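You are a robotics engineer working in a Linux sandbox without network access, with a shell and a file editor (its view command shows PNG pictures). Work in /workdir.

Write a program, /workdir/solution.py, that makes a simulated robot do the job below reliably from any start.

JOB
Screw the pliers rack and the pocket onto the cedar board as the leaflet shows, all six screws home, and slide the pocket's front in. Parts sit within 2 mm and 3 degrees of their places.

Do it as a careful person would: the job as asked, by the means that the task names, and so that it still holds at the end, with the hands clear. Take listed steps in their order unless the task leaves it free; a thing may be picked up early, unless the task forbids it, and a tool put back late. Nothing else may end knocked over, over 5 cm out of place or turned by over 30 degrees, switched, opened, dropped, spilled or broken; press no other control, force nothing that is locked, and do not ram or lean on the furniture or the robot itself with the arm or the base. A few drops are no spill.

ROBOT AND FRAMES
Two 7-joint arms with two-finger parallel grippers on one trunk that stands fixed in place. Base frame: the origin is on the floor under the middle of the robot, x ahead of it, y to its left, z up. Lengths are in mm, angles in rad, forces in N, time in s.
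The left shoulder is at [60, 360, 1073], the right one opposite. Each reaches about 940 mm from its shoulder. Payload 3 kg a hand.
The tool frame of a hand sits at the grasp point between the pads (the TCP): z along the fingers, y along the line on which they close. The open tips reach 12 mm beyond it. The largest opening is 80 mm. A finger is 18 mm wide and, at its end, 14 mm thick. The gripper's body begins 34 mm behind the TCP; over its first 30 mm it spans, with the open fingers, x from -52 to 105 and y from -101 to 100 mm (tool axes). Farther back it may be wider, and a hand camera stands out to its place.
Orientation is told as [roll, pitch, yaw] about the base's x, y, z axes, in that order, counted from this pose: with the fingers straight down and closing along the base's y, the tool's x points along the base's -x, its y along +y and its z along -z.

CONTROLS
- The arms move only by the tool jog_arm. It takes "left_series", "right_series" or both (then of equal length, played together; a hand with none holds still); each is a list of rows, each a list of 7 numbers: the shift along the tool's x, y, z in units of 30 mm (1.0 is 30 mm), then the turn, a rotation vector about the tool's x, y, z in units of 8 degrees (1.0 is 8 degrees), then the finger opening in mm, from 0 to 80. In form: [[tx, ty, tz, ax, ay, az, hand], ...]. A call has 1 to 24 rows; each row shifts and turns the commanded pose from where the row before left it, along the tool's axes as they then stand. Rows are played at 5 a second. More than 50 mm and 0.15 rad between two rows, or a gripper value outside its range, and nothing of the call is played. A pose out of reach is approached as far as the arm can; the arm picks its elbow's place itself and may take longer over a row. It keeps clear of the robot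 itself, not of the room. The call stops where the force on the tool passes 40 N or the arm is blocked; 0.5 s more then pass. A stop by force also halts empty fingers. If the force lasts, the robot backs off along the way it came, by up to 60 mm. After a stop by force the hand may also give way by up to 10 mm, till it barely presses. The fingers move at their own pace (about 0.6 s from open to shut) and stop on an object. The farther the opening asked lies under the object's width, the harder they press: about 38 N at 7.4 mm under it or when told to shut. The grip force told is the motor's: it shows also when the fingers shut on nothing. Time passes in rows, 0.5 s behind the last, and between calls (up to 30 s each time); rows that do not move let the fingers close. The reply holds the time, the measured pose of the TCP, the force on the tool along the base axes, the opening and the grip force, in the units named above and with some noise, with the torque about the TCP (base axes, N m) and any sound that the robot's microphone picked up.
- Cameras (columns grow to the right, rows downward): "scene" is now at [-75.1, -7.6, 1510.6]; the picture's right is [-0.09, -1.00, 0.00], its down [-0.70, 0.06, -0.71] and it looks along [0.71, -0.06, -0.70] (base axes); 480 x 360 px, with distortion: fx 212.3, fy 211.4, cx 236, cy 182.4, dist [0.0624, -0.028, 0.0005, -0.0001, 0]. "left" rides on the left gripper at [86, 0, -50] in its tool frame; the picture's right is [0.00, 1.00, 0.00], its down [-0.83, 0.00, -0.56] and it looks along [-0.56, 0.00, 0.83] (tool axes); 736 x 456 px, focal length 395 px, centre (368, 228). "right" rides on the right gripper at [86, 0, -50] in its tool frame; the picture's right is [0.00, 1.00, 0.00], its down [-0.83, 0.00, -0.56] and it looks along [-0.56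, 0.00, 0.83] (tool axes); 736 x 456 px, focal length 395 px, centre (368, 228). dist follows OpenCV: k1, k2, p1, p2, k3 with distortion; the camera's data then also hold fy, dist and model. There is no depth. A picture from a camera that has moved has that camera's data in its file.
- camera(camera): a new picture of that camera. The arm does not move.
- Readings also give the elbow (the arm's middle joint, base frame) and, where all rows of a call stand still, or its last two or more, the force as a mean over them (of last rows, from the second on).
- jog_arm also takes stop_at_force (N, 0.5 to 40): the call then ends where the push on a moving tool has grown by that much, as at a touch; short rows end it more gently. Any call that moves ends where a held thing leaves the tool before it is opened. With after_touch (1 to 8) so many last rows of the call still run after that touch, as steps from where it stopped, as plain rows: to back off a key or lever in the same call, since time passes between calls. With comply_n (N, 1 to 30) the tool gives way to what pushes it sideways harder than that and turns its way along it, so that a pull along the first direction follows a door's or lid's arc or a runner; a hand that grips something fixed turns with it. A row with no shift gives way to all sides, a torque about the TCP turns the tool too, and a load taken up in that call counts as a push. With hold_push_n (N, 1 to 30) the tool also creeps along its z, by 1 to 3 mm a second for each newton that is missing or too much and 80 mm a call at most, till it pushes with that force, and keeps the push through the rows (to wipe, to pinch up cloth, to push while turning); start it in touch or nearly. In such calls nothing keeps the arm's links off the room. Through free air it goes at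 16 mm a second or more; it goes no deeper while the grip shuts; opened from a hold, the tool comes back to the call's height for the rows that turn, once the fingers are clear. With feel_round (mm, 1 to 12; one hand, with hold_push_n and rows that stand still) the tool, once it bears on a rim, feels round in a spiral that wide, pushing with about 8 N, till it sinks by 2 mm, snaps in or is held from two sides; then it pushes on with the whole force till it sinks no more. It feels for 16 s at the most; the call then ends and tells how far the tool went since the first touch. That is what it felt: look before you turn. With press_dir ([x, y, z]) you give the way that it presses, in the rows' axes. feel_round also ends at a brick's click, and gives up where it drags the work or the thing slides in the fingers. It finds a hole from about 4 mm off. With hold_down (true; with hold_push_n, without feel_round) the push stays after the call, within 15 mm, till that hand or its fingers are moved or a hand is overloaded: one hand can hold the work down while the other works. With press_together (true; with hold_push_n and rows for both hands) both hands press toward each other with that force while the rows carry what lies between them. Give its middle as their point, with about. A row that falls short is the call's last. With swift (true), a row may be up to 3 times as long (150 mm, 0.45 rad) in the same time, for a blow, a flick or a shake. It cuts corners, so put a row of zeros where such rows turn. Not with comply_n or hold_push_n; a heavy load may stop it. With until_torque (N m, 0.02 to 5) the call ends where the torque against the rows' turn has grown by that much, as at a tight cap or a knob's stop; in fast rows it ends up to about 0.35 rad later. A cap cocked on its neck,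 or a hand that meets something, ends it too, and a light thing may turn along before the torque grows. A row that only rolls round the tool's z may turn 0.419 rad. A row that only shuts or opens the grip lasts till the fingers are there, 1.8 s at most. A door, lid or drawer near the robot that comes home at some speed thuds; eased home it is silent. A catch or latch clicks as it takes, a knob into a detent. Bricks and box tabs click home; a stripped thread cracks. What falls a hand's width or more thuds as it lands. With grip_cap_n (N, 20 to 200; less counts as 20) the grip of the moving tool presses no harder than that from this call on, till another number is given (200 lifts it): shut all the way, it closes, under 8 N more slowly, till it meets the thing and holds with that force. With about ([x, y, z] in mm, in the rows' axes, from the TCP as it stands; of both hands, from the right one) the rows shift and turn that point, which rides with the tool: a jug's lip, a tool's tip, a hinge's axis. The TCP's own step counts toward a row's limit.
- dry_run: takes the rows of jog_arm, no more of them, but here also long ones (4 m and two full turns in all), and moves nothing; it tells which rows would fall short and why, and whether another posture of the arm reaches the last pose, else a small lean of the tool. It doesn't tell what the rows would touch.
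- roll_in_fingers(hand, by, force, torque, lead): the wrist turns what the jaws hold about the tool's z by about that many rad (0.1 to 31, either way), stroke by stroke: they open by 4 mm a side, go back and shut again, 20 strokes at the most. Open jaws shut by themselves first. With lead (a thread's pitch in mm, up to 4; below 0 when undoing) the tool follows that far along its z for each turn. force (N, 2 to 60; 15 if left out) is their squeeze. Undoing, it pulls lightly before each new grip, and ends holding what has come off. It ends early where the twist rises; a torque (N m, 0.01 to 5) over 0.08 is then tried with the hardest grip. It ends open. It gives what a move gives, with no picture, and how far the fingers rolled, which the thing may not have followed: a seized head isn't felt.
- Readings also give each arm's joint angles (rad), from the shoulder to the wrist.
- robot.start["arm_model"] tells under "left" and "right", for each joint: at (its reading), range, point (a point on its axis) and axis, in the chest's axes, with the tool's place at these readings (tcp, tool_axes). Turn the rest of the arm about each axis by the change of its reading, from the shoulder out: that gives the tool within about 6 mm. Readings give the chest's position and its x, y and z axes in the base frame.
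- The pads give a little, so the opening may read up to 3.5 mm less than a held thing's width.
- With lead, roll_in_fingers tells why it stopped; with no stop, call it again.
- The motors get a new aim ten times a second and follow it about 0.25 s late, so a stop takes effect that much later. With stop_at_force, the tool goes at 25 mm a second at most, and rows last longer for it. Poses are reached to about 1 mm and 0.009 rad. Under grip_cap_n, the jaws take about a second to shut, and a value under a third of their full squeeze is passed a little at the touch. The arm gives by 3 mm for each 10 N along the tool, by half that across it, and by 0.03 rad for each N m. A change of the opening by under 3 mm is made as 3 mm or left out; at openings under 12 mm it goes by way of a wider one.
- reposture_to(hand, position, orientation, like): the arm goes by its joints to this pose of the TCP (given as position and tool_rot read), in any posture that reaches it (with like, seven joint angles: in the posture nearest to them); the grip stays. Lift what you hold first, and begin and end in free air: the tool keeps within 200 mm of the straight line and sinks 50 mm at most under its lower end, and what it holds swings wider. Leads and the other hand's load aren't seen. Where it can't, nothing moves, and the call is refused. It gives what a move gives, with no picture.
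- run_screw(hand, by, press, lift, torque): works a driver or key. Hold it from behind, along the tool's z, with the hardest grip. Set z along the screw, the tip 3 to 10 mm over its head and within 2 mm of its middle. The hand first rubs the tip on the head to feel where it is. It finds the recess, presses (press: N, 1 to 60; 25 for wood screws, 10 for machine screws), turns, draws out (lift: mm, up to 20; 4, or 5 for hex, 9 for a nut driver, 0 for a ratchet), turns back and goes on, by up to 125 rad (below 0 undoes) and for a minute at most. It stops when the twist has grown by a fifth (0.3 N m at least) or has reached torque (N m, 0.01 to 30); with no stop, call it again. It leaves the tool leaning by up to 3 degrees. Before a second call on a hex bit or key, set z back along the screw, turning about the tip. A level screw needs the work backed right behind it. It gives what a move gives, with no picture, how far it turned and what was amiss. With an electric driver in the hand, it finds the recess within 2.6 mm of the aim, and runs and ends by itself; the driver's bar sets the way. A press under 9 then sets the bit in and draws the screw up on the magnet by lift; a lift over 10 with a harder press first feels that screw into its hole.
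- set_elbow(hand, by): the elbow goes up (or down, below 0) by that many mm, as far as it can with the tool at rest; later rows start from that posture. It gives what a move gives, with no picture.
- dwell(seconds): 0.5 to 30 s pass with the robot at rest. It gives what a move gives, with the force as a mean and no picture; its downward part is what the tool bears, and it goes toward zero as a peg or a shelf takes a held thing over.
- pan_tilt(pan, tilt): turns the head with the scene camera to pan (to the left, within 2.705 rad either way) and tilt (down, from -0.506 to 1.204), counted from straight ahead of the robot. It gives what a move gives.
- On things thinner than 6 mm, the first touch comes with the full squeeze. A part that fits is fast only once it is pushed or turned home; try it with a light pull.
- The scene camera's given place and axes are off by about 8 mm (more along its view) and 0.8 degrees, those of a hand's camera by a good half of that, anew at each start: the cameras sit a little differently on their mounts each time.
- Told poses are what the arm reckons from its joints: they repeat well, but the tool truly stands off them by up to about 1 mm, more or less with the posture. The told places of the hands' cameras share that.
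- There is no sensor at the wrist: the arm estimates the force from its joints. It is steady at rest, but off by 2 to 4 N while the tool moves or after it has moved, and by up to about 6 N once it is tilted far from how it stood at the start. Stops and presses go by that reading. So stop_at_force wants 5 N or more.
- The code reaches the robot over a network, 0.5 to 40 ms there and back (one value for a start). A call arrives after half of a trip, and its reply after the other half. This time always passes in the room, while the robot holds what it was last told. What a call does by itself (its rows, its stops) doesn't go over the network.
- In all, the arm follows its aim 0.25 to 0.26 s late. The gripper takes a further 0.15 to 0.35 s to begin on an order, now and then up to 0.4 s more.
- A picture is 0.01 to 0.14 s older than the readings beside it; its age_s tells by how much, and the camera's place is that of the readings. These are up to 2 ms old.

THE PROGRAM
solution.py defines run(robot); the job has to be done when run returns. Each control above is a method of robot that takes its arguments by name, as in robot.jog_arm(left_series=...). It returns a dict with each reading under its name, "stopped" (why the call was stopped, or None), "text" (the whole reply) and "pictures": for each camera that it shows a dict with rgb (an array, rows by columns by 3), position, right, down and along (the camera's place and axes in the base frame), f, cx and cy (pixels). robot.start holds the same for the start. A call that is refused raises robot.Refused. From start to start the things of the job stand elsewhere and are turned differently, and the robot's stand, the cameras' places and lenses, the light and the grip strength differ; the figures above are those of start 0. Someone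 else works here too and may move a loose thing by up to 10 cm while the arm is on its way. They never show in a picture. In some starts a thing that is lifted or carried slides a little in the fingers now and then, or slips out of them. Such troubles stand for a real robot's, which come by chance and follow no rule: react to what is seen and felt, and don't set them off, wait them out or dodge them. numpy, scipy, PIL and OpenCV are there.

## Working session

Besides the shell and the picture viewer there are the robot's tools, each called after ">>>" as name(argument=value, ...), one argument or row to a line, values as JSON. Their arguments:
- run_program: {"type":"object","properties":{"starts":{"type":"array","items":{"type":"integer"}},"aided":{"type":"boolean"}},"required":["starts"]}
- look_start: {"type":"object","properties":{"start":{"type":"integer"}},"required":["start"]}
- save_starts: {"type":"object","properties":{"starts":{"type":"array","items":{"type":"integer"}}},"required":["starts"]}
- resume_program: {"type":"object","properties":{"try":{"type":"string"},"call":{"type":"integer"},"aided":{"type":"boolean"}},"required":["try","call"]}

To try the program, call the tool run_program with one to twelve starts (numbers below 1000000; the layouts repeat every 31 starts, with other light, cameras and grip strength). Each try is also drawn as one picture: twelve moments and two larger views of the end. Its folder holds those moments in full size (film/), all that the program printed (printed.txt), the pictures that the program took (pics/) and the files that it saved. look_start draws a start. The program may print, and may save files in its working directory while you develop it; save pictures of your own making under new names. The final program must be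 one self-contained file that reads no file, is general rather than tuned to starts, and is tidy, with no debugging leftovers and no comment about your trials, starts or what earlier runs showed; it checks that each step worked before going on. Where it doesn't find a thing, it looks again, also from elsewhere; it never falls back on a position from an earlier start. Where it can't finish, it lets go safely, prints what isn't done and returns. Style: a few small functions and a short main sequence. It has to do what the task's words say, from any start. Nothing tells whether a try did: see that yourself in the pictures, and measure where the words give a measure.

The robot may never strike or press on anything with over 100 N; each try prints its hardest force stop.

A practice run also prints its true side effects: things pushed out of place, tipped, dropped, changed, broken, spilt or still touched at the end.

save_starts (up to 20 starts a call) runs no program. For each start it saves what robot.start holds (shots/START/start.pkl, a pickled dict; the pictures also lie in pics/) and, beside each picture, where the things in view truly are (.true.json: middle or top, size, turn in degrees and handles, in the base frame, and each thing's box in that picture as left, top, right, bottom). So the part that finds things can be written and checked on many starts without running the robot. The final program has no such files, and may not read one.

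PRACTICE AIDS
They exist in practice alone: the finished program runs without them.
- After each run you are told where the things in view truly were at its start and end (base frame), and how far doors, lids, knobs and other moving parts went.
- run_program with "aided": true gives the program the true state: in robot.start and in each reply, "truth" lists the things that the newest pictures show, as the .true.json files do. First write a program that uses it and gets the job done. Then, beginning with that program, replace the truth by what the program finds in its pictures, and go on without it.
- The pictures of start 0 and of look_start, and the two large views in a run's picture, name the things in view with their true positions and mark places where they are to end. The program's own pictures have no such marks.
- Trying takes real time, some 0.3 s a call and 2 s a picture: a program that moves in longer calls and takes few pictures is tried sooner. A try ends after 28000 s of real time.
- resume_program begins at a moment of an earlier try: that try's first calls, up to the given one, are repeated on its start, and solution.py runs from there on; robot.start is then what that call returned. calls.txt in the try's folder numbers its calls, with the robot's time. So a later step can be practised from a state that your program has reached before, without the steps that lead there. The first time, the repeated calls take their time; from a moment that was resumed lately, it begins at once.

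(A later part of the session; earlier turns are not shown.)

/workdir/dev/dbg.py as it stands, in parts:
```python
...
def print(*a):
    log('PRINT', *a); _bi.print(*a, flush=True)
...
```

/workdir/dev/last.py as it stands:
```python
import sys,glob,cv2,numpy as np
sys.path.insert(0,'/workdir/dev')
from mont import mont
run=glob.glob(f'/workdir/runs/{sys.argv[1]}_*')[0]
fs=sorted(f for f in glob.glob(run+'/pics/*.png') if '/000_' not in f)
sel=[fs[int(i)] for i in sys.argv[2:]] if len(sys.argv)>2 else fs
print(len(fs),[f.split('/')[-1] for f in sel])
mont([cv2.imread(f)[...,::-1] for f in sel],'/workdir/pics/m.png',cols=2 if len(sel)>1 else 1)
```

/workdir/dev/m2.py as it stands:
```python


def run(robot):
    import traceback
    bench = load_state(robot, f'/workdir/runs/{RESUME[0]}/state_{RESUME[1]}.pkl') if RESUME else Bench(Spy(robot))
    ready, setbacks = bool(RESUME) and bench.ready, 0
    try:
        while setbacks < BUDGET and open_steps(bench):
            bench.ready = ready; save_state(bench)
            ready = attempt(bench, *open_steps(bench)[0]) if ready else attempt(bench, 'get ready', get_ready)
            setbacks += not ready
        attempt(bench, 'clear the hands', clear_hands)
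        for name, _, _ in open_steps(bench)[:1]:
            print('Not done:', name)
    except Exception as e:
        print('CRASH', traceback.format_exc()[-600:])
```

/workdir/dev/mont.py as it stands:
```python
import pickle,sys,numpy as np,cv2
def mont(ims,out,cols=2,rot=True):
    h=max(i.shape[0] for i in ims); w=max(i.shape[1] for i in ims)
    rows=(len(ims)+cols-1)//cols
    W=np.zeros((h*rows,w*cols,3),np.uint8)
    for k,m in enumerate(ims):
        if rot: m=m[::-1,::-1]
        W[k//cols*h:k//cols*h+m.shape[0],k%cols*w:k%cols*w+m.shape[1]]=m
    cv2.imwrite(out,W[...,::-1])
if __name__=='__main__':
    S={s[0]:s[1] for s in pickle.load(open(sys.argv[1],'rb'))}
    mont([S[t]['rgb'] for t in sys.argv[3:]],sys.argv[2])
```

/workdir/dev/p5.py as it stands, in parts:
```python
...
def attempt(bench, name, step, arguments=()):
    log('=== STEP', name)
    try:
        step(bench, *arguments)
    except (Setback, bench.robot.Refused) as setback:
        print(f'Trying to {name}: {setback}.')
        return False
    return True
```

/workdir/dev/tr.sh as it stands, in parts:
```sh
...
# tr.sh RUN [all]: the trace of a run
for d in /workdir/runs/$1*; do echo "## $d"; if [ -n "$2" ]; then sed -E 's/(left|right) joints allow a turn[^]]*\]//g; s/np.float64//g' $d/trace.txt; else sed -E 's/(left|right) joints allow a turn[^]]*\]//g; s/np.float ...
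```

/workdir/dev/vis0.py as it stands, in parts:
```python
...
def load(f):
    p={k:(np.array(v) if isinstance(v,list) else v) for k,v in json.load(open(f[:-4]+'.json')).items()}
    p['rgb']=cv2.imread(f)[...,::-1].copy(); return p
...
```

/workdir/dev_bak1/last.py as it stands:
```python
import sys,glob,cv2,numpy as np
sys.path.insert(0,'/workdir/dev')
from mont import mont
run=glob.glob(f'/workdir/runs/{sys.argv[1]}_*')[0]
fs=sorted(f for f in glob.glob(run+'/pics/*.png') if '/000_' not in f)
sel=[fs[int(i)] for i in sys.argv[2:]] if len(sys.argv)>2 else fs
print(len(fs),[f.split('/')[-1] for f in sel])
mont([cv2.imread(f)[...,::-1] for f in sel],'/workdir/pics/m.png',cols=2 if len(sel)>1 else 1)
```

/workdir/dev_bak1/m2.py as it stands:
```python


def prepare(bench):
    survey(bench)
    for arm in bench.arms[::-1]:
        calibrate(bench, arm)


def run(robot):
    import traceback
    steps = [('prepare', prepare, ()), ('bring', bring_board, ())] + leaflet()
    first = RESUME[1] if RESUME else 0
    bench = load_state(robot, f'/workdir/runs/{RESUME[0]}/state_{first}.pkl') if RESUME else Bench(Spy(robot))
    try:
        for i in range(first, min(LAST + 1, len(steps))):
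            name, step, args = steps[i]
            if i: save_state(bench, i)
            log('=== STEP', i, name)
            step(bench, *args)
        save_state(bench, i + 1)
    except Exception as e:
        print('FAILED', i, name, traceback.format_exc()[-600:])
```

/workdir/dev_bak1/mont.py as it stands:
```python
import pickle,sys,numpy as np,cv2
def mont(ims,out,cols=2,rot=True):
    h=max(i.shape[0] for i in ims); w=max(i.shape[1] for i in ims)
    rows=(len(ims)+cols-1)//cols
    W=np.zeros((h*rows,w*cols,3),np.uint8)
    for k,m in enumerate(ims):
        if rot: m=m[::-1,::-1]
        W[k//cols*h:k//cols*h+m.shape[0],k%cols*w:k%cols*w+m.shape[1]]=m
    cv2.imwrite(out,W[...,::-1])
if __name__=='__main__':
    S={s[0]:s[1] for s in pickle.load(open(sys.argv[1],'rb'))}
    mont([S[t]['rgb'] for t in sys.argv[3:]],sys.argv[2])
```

```bash
cd /workdir; cat > dev/t.sh <<'E'
#!/bin/bash
# t.sh RUNDIR-suffix FROM TO [all]: trace between calls
python3 - "$@" <<'P'
import sys,re,glob
d=glob.glob('/workdir/runs/'+sys.argv[1].replace('_','_start'))[0]; a,b=int(sys.argv[2]),int(sys.argv[3]); n=0
for l in open(d+'/trace.txt'):
    m=re.match(r'  #(\d+) ',l)
    if m: n=int(m[1])
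    l=re.sub(r'(left|right) joints allow a turn[^]]*\]','',l.rstrip()).replace('np.float64','').replace('jog_arm ','')
    if a<=n<=b and ' camera ' not in l and (len(sys.argv)>4 or not m): print(l[:int(sys.argv[4]) if len(sys.argv)>4 else 150])
P
E
chmod +x dev/t.sh; for s in 0 5 13 22; do echo "## $s"; grep -E "STATE|STEP|PRINT" runs/025_start$s/trace.txt | tr '\n' ' ' | sed 's/STATE/\n/g; s/=== STEP//g'; done
```

```text
## 0

 0  get ready 
 87  place the left spacer 
 109  drive a screw of the left spacer 
 159  place the right spacer 
 177  drive a screw of the right spacer 
 211  place the bar 
 263  drive a screw of the bar 
 311  drive a screw of the bar PRINT Trying to drive a screw of the bar: the screw has not come with the bit. 
 330  get ready 
 336  drive a screw of the bar PRINT Trying to drive a screw of the bar: the screw has not come with the bit. 
 351  get ready 
 357  drive a screw of the bar PRINT Trying to drive a screw of the bar: the screw has not come with the bit. 
 369  get ready 
 375  drive a screw of the bar PRINT Trying to drive a screw of the bar: the screw has not come with the bit.  clear the hands PRINT Not done: drive a screw of the bar ## 5

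 0  get ready PRINT Trying to get ready: the spacer is not where it was seen. 
 30  get ready 
 93  place the left spacer 
 115  drive a screw of the left spacer 
 167  place the right spacer 
 184  drive a screw of the right spacer 
 223  place the bar 
 242  drive a screw of the bar 
 297  drive a screw of the bar 
 348  place the left block 
 390  drive a screw of the left block 
 435  place the right block 
 455  drive a screw of the right block PRINT Trying to drive a screw of the right block: the screw has not come with the bit. 
 469  get ready 
 475  drive a screw of the right block PRINT Trying to drive a screw of the right block: the screw has not come with the bit. 
 489  get ready 
 501  drive a screw of the right block PRINT Trying to drive a screw of the right block: the right hand does not get to its place.  clear the hands PRINT Not done: drive a screw of the right block ## 13

 0  get ready PRINT Trying to get ready: the grooved block is not where it was seen. 
 99  get ready 
 137  place the left spacer 
 162  drive a screw of the left spacer 
 221  place the right spacer 
 239  drive a screw of the right spacer 
 284  place the bar 
 324  drive a screw of the bar 
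 376  drive a screw of the bar 
 428  place the left block PRINT Trying to place the left block: the left hand has met something. 
 448  get ready PRINT Trying to get ready: the grooved block has slipped out of the fingers. 
 456  get ready PRINT Trying to get ready: not found: grooved block.  clear the hands PRINT Not done: place the left block ## 22

 0  get ready 
 69  place the left spacer 
 94  drive a screw of the left spacer PRINT Trying to drive a screw of the left spacer: the driver is not seen in the fingers. 
 103  get ready 
 110  drive a screw of the left spacer PRINT Trying to drive a screw of the left spacer: the driver is not seen in the fingers. 
 120  get ready 
 127  drive a screw of the left spacer PRINT Trying to drive a screw of the left spacer: the screw has not come with the bit. 
 152  get ready 
 158  drive a screw of the left spacer PRINT Trying to drive a screw of the left spacer: the screw has not come with the bit.  clear the hands PRINT Not done: drive a screw of the left spacer 
```

```bash
cd /workdir; dev/t.sh 025_0 311 330 200; dev/t.sh 025_0 336 351 ; dev/t.sh 025_0 109 311 | grep -E "picking|stand|screwed|rests|felt|driver " | head -70
```

```text
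driver [-3.0, -0.1, -0.2, 0.0, 0.87, -0.11] tip in tool [70.0, -0.11, 183.54]
confirm board [650.5, 11.1, 741.3, -78.1] [0.85 0.   0.95 0.81]
confirm pliers bar [615.5, 80.5, 777.3, -78.17] [0.16 0.   0.98 0.89]
local [-75.1, -19.9, 36.0, -0.07, 0.0, 0.0]
STATE 311
=== STEP drive a screw of the bar
  #312 {'right': 9} t=444.4 | [637.0, -203.4, 1039.7] [0.004, -0.363, 0.021] F[-2.2, 0.2, -1.6] T[-0.12, -0.29, 0.2] o42.1 g37.6 
driver [0.0, 0.0, -0.0, -0.0, -0.01, 0.01] tip in tool [69.97, -0.08, 183.55]
confirm screw stand [764.2, -350.7, 740.0, -78.28] [0.34 0.   0.99 0.77]
  head -30 -15 [-0.1, -2.6] 0.31 [0.4  0.19 0.66]
  head -30 15 [-2.1, 4.4] 0.25 [0.42 0.23 0.56]
  head 0 -15 [-1.7, -1.5] 0.25 [0.39 0.18 0.65]
  head 0 15 [-1.0, -0.9] 0.88 [ 0.26 -0.08  0.17]
  head 30 -15 [-0.6, -1.0] 0.94 [ 0.28 -0.08  0.09]
  head 30 15 [-1.0, -1.2] 0.94 [ 0.28 -0.1   0.12]
  #314 {'right': 10} t=447.1 | [777.4, -346.8, 982.5] [0.003, -0.363, 0.023] F[-2.0, -1.0, -2.1] T[0.15, -0.29, 0.24] o42.1 g38.1 
  #315 {'right': 3} t=448.2 | [777.6, -348.1, 976.7] [0.003, -0.363, 0.023] F[-2.9, -0.9, -2.5] T[0.08, -0.27, 0.34] o42.1 g38.4 
  #316 {'right': 3} t=449.4 | [777.4, -348.1, 976.5] [0.002, -0.372, 0.031] F[-2.4, -0.8, -4.0] T[0.15, -0.22, 0.19] o42.1 g38.3 
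  #317 {'right': 3} t=450.5 | [777.5, -347.1, 976.1] [0.009, -0.365, 0.028] F[-2.4, -0.2, -3.5] T[0.06, -0.29, 0.08] o42.1 g37.2 
  #318 {'right': 3} t=451.6 | [777.0, -347.4, 976.4] [0.009, -0.365, 0.028] F[-2.4, -1.1, -2.9] T[0.19, -0.34, 0.23] o42.1 g38.1 
  #319 {'right': 3} t=452.8 | [777.5, -347.6, 976.3] [0.0, -0.365, 0.032] F[-1.3, -2.0, -3.5] T[0.2, -0.33, 0.23] o42.1 g37.7 
  #320 {'right': 3} t=453.9 | [778.0, -347.5, 976.2] [0.0, -0.365, 0.032] F[-1.6, -2.0, -3.2] T[0.11, -0.32, 0.35] o42.1 g38.2 
  #321 {'right': 3} t=455.1 | [777.2, -347.6, 976.5] [0.009, -0.365, 0.028] F[-1.1, -1.6, -3.0] T[0.23, -0.17, 0.03] o42.1 g38.2 
  #322 {'right': 3} t=456.2 | [777.6, -347.4, 976.8] [0.009, -0.365, 0.029] F[-2.5, -1.2, -3.4] T[0.16, -0.46, 0.29] o42.1 g38.5 
  #323 {'right': 3} t=457.3 | [777.0, -348.3, 976.8] [0.002, -0.37, 0.031] F[-2.9, -0.1, -3.3] T[0.11, -0.26, 0.1] o42.1 g37.7 
  #324 {'right': 3} t=458.5 | [777.5, -348.0, 976.5] [0.002, -0.37, 0.031] F[-1.3, -0.2, -2.4] T[0.0, -0.12, 0.35] o42.1 g37.8 
  #325 {'right': 3, 'hold_push_n': 12, 'press_dir': [0.36, -0.0, 0.93]} t=459.6 | [778.3, -348.4, 973.0] [-0.002, -0.379, 0.026] F[-1.5, -1.2, 8.5] T[-0.23, -0.3, 0.13] o41.7 g37.8 
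   picking -0.41597520130085286
  #326 {'right': 3, 'hold_push_n': 12, 'press_dir': [0.37, 0.0, 0.93]} t=460.7 | [777.8, -347.8, 964.2] [0.004, -0.368, 0.024] F[-2.9, -0.9, 5.8] T[-0.1, -0.2, 0.24] o42.1 g37.5 
   picking -9.235478590979596
  #327 {'right': 3, 'hold_push_n': 12, 'press_dir': [0.36, -0.0, 0.93]} t=461.9 | [778.3, -348.5, 964.0] [-0.004, -0.372, 0.026] F[-2.5, -1.7, 8.7] T[-0.29, -0.21, 0.27] o42.1 g37.7 
   picking -9.430319371134146
  #328 {'right': 8} t=464.0 | [777.8, -347.5, 1032.8] [0.005, -0.367, 0.024] F[-1.7, -1.7, -3.8] T[0.25, -0.19, 0.15] o42.1 g37.5 
  #329 {'right': 9} t=466.4 | [637.4, -203.9, 1039.1] [0.005, -0.367, 0.024] F[-1.1, 0.2, -3.1] T[0.16, -0.21, 0.2] o42.1 g38.2 
driver [-0.8, -0.4, 0.1, 0.0, 0.24, -0.1] tip in tool [70.7, -0.47, 183.12]
confirm screw stand [760.7, -346.5, 740.0, -76.53] [5.49 0.03 0.99 0.78]
  head -30 -15 [-1.3, -0.7] 0.19 [0.4  0.18 0.71]
  head -30 15 [-1.8, -1.3] 0.19 [0.4  0.21 0.64]
  head 0 -15 [-0.6, -2.8] 0.38 [0.39 0.19 0.68]
  head 0 15 [-1.1, -1.2] 0.94 [ 0.26 -0.09  0.22]
  head 30 -15 [-1.0, -1.2] 0.94 [ 0.25 -0.09  0.12]
  head 30 15 [-1.0, -1.0] 1.0 [ 0.25 -0.14  0.16]
PRINT Trying to drive a screw of the bar: the screw has not come with the bit.
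STATE 330
=== STEP get ready
confirm board [651.1, 11.8, 739.8, -77.86] [1.8  0.   0.89 0.85]
confirm tool block [899.4, -434.3, 740.0, -94.91] [1.41 0.   0.96 0.77]
confirm screw stand [761.1, -347.0, 740.0, -76.54] [0.71 0.   0.99 0.7 ]
confirm pocket front [831.8, 323.3, 740.0, -21.93] [1.109e+01 1.000e-02 8.900e-01 8.300e-01]
confirm grooved block [777.3, 202.7, 740.0, -165.48] [1.173e+01 1.000e-02 6.500e-01 7.500e-01]
confirm grooved block [914.0, 144.9, 740.0, -14.28] [8.43 0.01 0.79 0.95]
STATE 336
=== STEP drive a screw of the bar
driver [0.2, -0.0, -0.1, -0.0, -0.06, 0.0] tip in tool [70.54, -0.48, 183.24]
confirm screw stand [760.6, -346.5, 740.0, -76.53] [0.72 0.   0.99 0.76]
  head -30 -15 [-0.6, -2.0] 0.31 [0.39 0.18 0.65]
  head -30 15 [-3.0, -0.7] 0.31 [0.41 0.21 0.59]
  head 0 -15 [-1.8, -1.5] 0.25 [0.4  0.17 0.64]
  head 0 15 [-1.5, -1.1] 0.94 [ 0.26 -0.09  0.16]
  head 30 -15 [-0.8, -1.1] 1.0 [ 0.26 -0.09  0.12]
  head 30 15 [-1.0, -0.7] 0.88 [ 0.27 -0.08  0.07]
   picking -0.23555962672980968
   picking -6.45141863591391
   picking -9.45043094350899
driver [0.5, -0.3, 0.1, -0.0, -0.13, -0.08] tip in tool [70.07, -0.77, 183.27]
confirm screw stand [756.2, -344.6, 740.0, -75.05] [4.88 0.03 0.99 0.76]
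  head -30 -15 [-1.7, -0.5] 0.25 [0.39 0.18 0.65]
  head -30 15 [-2.8, -0.3] 0.38 [0.4  0.22 0.59]
  head 0 -15 [-1.5, -1.7] 0.31 [0.39 0.17 0.64]
  head 0 15 [-1.7, -1.3] 0.94 [ 0.26 -0.11  0.16]
  head 30 -15 [-0.8, -0.9] 0.94 [ 0.27 -0.1   0.13]
  head 30 15 [-1.0, -1.3] 1.0 [ 0.26 -0.11  0.1 ]
PRINT Trying to drive a screw of the bar: the screw has not come with the bit.
STATE 351
=== STEP get ready
driver tint [0.99938893 0.97681016 0.4313256 ]
driver in holder 0.3 [-1.6, 0.4, 0.0, -0.18, 0.0, 0.0] 0.9051724137931034
driver [0.3, -0.1, -0.3, -0.0, -0.1, -0.02] tip in tool [57.25, -0.4, 187.74]
confirm screw stand [765.3, -351.6, 740.0, -78.26] [7.42 0.   0.99 0.73]
   picking -2.5782269810191565
   picking -2.572308663348963
   picking -2.570635316576272
driver [-1.6, 0.1, -0.0, 0.0, 0.48, 0.01] tip in tool [58.83, -0.34, 187.28]
confirm screw stand [765.4, -351.3, 740.0, -78.49] [0.3  0.   0.99 0.75]
driver [-0.1, -0.0, 0.0, 0.0, 0.02, -0.0] tip in tool [58.9, -0.38, 187.24]
   rests [-0.3 -0.4  5.5]
screwed [ 8.52 -0.68  0.55]
driver [-2.7, 0.5, -0.0, 0.0, 0.79, 0.14] tip in tool [61.51, 0.13, 186.46]
driver [0.4, -0.2, -0.1, -0.0, -0.13, -0.06] tip in tool [61.12, -0.05, 186.66]
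confirm screw stand [765.4, -351.3, 740.0, -78.49] [0.05 0.   0.99 0.75]
   picking -2.4027878009977712
   picking -2.4994676411010914
   picking -2.4953177771617447
driver [-1.2, -0.3, 0.1, 0.0, 0.35, -0.08] tip in tool [62.25, -0.32, 186.22]
confirm screw stand [764.7, -350.9, 740.0, -77.99] [0.75 0.01 0.98 0.71]
driver [-0.1, 0.0, -0.0, 0.0, 0.03, 0.02] tip in tool [62.36, -0.3, 186.21]
   rests [-1.1 -0.8  5.1]
screwed [ 8.09 -0.91  0.36]
driver [-2.4, 0.1, -0.1, 0.0, 0.7, 0.01] tip in tool [64.67, -0.18, 185.49]
driver [0.7, 0.0, 0.2, -0.0, -0.2, 0.01] tip in tool [63.97, -0.16, 185.57]
confirm screw stand [764.8, -350.7, 740.0, -78.02] [0.18 0.   0.99 0.74]
   picking -2.6837421044806433
   picking -2.7812571975375704
   picking -2.7788892612214795
driver [-3.3, 0.0, 0.1, 0.0, 0.97, 0.01] tip in tool [67.1, -0.11, 184.39]
confirm screw stand [764.5, -350.7, 740.0, -78.29] [0.28 0.   0.99 0.76]
driver [-0.0, 0.1, -0.0, 0.0, 0.0, 0.05] tip in tool [67.11, 0.01, 184.4]
   rests [-1.5 -1.7 11.8]
screwed [14.76 -0.54  0.22]
driver [-3.0, -0.1, -0.2, 0.0, 0.87, -0.11] tip in tool [70.0, -0.11, 183.54]
```

```bash
cd /workdir; cat > dev/picks.py <<'E'
import re,sys,glob,numpy as np
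from scipy.spatial.transform import Rotation as R
pat=re.compile(r"#(\d+) jog_arm \{'right': (\d+)(.*?)\} t=\S+ \| (\[.*?\]) (\[.*?\]) F(\[.*?\]) T(\[.*?\])")
for d in sorted(sum([glob.glob(f'/workdir/runs/{a}*') for a in sys.argv[1:]],[])):
    L=open(d+'/trace.txt').read().split('\n'); calls=[]; print(d)
    for i,l in enumerate(L):
        m=pat.search(l)
        if m: calls.append((int(m[1]),m[3],*[np.array(eval(m[k])) for k in (4,5,6,7)],L[i+1]))
    for i,c in enumerate(calls):
        if 'picking' in c[-1] and 'picking' not in calls[i-1][-1]:
            b=calls[i-1]; Rb=R.from_euler('xyz',b[3]).as_matrix(); tl=Rb.T@[0,0,-196]; yaw=b[3][2]; Y=R.from_euler('z',-yaw).as_matrix(); o=[]
            for k in calls[i:i+4]:
                tip=k[2]+R.from_euler('xyz',k[3]).as_matrix()@tl
                o.append(f'tcp{(Y@(k[2]-b[2]))[:2].round(1)} tip{(Y@(tip-b[2]))[:2].round(1)} {k[-1][11:15] if "picking" in k[-1] else ""}')
            print(c[0],' | '.join(o))
E
python3 dev/picks.py 025
```

```text
/workdir/runs/025_start0
128 tcp[-0.3  0.6] tip[-0.1  0.8] -2.5 | tcp[0.  0.4] tip[1.4 0.6] -2.5 | tcp[-0.2  0.4] tip[1.4 0.6] -2.5 | tcp[-0.1  0.1] tip[0.1 0.7] 
183 tcp[ 0.4 -0.1] tip[ 1.4 -0.5] -2.4 | tcp[0.6 0.1] tip[ 2.  -0.5] -2.4 | tcp[0.6 0.1] tip[ 2.4 -0.5] -2.4 | tcp[ 0.5 -0.4] tip[ 0.5 -0.2] 
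273 tcp[-0.5  0. ] tip[-0.5  0. ] -2.6 | tcp[-0.1 -0.5] tip[ 0.9 -0.5] -2.7 | tcp[-0.  -0.1] tip[ 1.4 -0.1] -2.7 | tcp[ 0.1 -0.4] tip[ 0.1 -0.4] 
325 tcp[ 0.8 -0.4] tip[ 2.5 -1.2] -0.4 | tcp[0.3 0.2] tip[-0.1  0.6] -9.2 | tcp[ 0.8 -0.5] tip[ 1.2 -1.6] -9.4 | tcp[0.3 0.5] tip[-0.3  1. ] 
346 tcp[0.3 0.3] tip[ 2.9 -0.1] -0.2 | tcp[-0.1  0.1] tip[ 0.7 -1.2] -6.4 | tcp[ 0.1 -0. ] tip[ 1.1 -1.3] -9.4 | tcp[0.3 0.1] tip[0.3 0.1] 
364 tcp[ 1.2 -0.2] tip[ 3.5 -1.2] -0.3 | tcp[ 0.9 -0.6] tip[ 2.1 -2.1] -9.2 | tcp[ 0.9 -0.7] tip[ 2.1 -3.5] -9.3 | tcp[ 0.5 -0.5] tip[ 0.5 -0.3] 
384 tcp[ 0.2 -0.6] tip[ 1.2 -1. ] -6.3 | tcp[ 0.6 -1.1] tip[ 1.2 -1.7] -9.2 | tcp[ 0.7 -1. ] tip[ 1.2 -2.7] -9.3 | tcp[ 0.1 -0.9] tip[ 0.1 -1.1] 
/workdir/runs/025_start13
185 tcp[ 0.2 -0.3] tip[-0.  -0.3] -3.2 | tcp[ 0.3 -0.1] tip[0.3 0.3] -3.2 | tcp[ 0.3 -0.1] tip[ 0.3 -0.1] -3.2 | tcp[-0.2 -0.2] tip[-0.2 -0.2] 
254 tcp[-0.7  0.2] tip[-0.5  0.4] -3.1 | tcp[-0.4  0.1] tip[-0.2  0.5] -3.1 | tcp[-0.4  0. ] tip[0.2 0.4] -3.1 | tcp[-0.5 -0.1] tip[-0.5 -0.1] 
333 tcp[-0.5  0.4] tip[-0.1  0.8] -3.3 | tcp[-0.   0.4] tip[0.4 0.8] -3.3 | tcp[0.5 0.6] tip[1.1 0.6] -3.3 | tcp[-0.3 -0.2] tip[-0.3  0.2] 
386 tcp[ 0.6 -0.1] tip[ 0.6 -0.1] -3.1 | tcp[ 0.9 -0. ] tip[ 1.5 -0.2] -3.1 | tcp[ 1. -0.] tip[ 1.6 -0.2] -3.1 | tcp[ 0.5 -0.3] tip[ 0.3 -0.3] 
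/workdir/runs/025_start22
147 tcp[ 0.6 -1.2] tip[ 2.6 -2. ] -0.3 | tcp[ 0.  -0.1] tip[ 0.4 -0.1] -8.8 | tcp[ 0.  -1.3] tip[ 1. -3.] -9.1 | tcp[ 0.  -1.2] tip[ 0.  -1.2] 
166 tcp[0.1 0.6] tip[1.3 0.9] -0.5 | tcp[0.4 0.2] tip[2.8 1. ] -0.5 | tcp[-0.3  0.4] tip[0.9 0.1] -9.0 | tcp[-0.4  0.2] tip[-1.2 -0.1] 
/workdir/runs/025_start5
134 tcp[ 0.3 -0.3] tip[ 0.9 -0.3] -1.5 | tcp[ 1.  -0.1] tip[ 2.4 -0.5] -2.5 | tcp[ 0.9 -0.1] tip[ 2.3 -0.5] -2.5 | tcp[ 0.2 -1. ] tip[ 0.2 -1.2] 
191 tcp[-0.1 -0.5] tip[-0.1 -0.9] -2.4 | tcp[ 0.6 -0.1] tip[ 1.  -0.9] -2.3 | tcp[0.4 0.1] tip[ 0.8 -0.3] -2.4 | tcp[ 0.3 -0.4] tip[ 0.1 -0.6] 
250 tcp[ 0.8 -0.1] tip[ 2.6 -0.5] -0.5 | tcp[ 0.7 -0. ] tip[ 2.9 -0.7] -2.4 | tcp[ 0.6 -0.1] tip[ 2.8 -0.8] -2.4 | tcp[-0.5  0.3] tip[0.7 0.1] 
304 tcp[ 0.3 -0.3] tip[ 1.6 -0.9] -0.5 | tcp[-0.4 -0.4] tip[1.2 0.1] -2.4 | tcp[ 0.  -0.6] tip[1.4 0.1] -2.4 | tcp[-0.1 -0.4] tip[0.5 0.7] 
405 tcp[ 1.  -0.2] tip[ 2.  -1.1] -0.0 | tcp[-0.1 -0.2] tip[ 0.5 -0.7] -2.5 | tcp[ 1.  -0.1] tip[ 2.4 -0.7] -2.5 | tcp[-0.1 -0.7] tip[-0.5 -0.7] 
464 tcp[0.3 0.5] tip[1.5 0.8] 0.07 | tcp[1.2 0.2] tip[4.2 0.9] -0.0 | tcp[1.7 0.2] tip[ 5.8 -0.1] 0.01 | tcp[1.  0.4] tip[1.  0.4] 
484 tcp[0.4 0.5] tip[1.5 0.8] -0.2 | tcp[1.1 0.5] tip[4.4 1.8] -0.4 | tcp[ 1.4 -0.1] tip[ 6.1 -0. ] 0.07 | tcp[1.2 0.5] tip[1.2 0.8] 
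```

```bash
cd /workdir; python3 -c "
import json;d=json.load(open('shots/5/pics/000_right.true.json'))
for t in d['things'][-4:]: print(t)"; ls runs/025_start0/pics | head -8; dev/t.sh 025_22 94 150 | grep -v head; python3 dev/last.py 025_start22 0 >/dev/null 2>&1; ls runs/025_start22/pics/*.png | tr '\n' ' ' | sed 's/runs.025_start22.pics.//g'
```

```text
{'name': 'wood screw', 'centre': [624.0, -307.0, 761.0], 'size': [8.0, 8.0, 32.0], 'yaw': -84.0, 'tilt': 2, 'foot_top_z': [745.0, 777.0], 'box': [311, 219, 318, 229]}
{'name': 'electric cross screwdriver', 'centre': [752.0, -381.0, 899.0], 'size': [42.0, 42.0, 134.0], 'yaw': -72.0, 'tilt': 0, 'foot_top_z': [832.0, 966.0], 'box': [201, 342, 270, 456]}
{'name': 'screw stand', 'centre': [606.0, -279.0, 754.0], 'size': [90.0, 60.0, 28.0], 'yaw': -84.0, 'tilt': 0, 'foot_top_z': [740.0, 768.0], 'box': [294, 166, 385, 233]}
{'name': 'way bar (green end pushed in: it drives in; red: o', 'centre': [747.0, -383.0, 848.0], 'moves': 'slides', 'axis': [-0.95, -0.31, -0.01], 'now': 5.0, 'shut_open': [-5.0, 5.0], 'box': [232, 336, 247, 354]}
000_left.json
000_left.png
000_right.json
000_right.png
000_scene.json
000_scene.png
004_left.json
004_left.png
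confirm board [662.5, 9.0, 740.3, -90.1] [0.19 0.   0.96 0.66]
mounted spacer [0.3, 0.4, -0.3, 0.01, 0.01, -0.04] [0.53 0.27 0.97]
STATE 94
=== STEP drive a screw of the left spacer
confirm tool block [938.2, -251.7, 740.0, -101.95] [1.52 0.01 0.88 0.74]
driver tint [0.9758151 1.0247395 0.6044753]
driver in holder 0.6299999999999997 [-0.6, -0.8, 0.0, -6.34, 0.0, 0.0] 1.0
PRINT Trying to drive a screw of the left spacer: the driver is not seen in the fingers.
STATE 103
=== STEP get ready
confirm board [662.0, 8.7, 740.6, -90.03] [0.68 0.   0.94 0.89]
confirm tool block [937.8, -251.9, 740.0, -101.95] [0.44 0.   0.96 0.83]
confirm screw stand [708.9, -382.7, 740.0, -55.39] [4.19 0.   0.98 0.8 ]
confirm pliers bar [659.5, 339.3, 740.0, -0.16] [0.87 0.   0.94 0.95]
confirm pocket front [853.2, 397.0, 740.0, -155.81] [1.87 0.01 0.84 0.96]
confirm spacer [700.7, 419.1, 740.0, 0.29] [0.63 0.   0.99 0.94]
confirm grooved block [728.6, 266.1, 740.0, 158.59] [0.9  0.   0.96 0.97]
confirm grooved block [871.3, 212.7, 740.0, -6.03] [3.91 0.02 0.93 0.97]
STATE 110
=== STEP drive a screw of the left spacer
confirm tool block [938.2, -251.9, 740.0, -102.01] [0.43 0.   0.89 0.73]
driver tint [0.96966153 1.0014225  0.6174456 ]
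driver in holder 0.6299999999999997 [-1.7, -0.9, 0.0, -0.18, 0.0, 0.0] 0.527027027027027
PRINT Trying to drive a screw of the left spacer: the driver is not seen in the fingers.
STATE 120
=== STEP get ready
confirm board [662.0, 8.7, 740.7, -90.11] [0.11 0.   0.92 0.87]
confirm tool block [937.4, -251.6, 740.0, -101.74] [0.9  0.   0.99 0.83]
confirm screw stand [708.6, -382.2, 740.0, -55.36] [0.66 0.   0.81 0.75]
confirm pliers bar [659.9, 339.5, 740.0, -0.11] [0.45 0.   0.96 0.97]
confirm pocket front [853.2, 397.4, 740.0, -155.27] [0.39 0.01 0.82 0.97]
confirm spacer [700.8, 419.2, 740.0, 0.36] [0.18 0.   0.95 0.97]
confirm grooved block [728.8, 266.2, 740.0, 158.1] [0.19 0.01 0.9  0.94]
confirm grooved block [871.5, 213.4, 740.0, -5.29] [0.74 0.01 0.79 0.94]
STATE 127
=== STEP drive a screw of the left spacer
confirm tool block [938.6, -251.7, 740.0, -101.96] [1.21 0.   0.88 0.73]
driver tint [0.9686642  1.0081116  0.62328684]
driver in holder 0.6299999999999997 [-2.3, -1.4, 0.0, -5.68, 0.0, 0.0] 0.6486486486486487
bias [-2.9, -2.3, 0.9, -0.01, 0.84, -0.93]
driver [1.0, -0.6, -0.2, -0.01, -0.29, -0.22] tip in tool [113.96, -0.65, 158.74]
confirm screw stand [708.9, -382.3, 740.0, -55.4] [0.37 0.   0.99 0.77]
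   picking -0.3023568783552264
   picking -8.813352944487406
   picking -9.10456336574498
000_left.png 000_right.png 000_scene.png 004_left.png 005_right.png 009_right.png 012_right.png 014_right.png 017_right.png 019_right.png 023_left.png 026_left.png 028_left.png 031_left.png 033_left.png 036_left.png 043_left.png 047_left.png 055_left.png 061_left.png 065_left.png 074_left.png 086_left.png 088_left.png 090_left.png 093_left.png 099_left.png 102_left.png 115_left.png 119_right.png 121_right.png 126_right.png 133_left.png 134_right.png 137_right.png 139_right.png 145_right.png 152_left.png 153_right.png 157_right.png 159_right.png 164_right.png 169_right.png 181_right.png 187_left.png 188_right.png 191_right.png 202_right.png 209_right.png 
```

```bash
cd /workdir; ls; ls dev; wc -l dev/p*.py dev/m2.py dev/dbg.py
```

```text
__pycache__
dev
dev_bak1
pics
runs
shots
solution.py
start0
survey.py
ba.py
build.sh
cal_run.py
dbg.py
fake.py
fixed21.pkl
go.sh
hue.py
kin.py
last.py
layouts.py
lib0.py
m1.py
m2.py
m3.py
mont.py
p1.py
p1_old.py
p2.py
p3.py
p4.py
p5.py
picks.py
t.sh
t_bar.py
t_drv.py
t_drv2.py
t_find.py
t_plan.py
tr.sh
tv.py
vis0.py
  453 dev/p1.py
  269 dev/p1_old.py
  113 dev/p2.py
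  130 dev/p3.py
  266 dev/p4.py
  358 dev/p5.py
   15 dev/picks.py
   16 dev/m2.py
   49 dev/dbg.py
 1669 total
```

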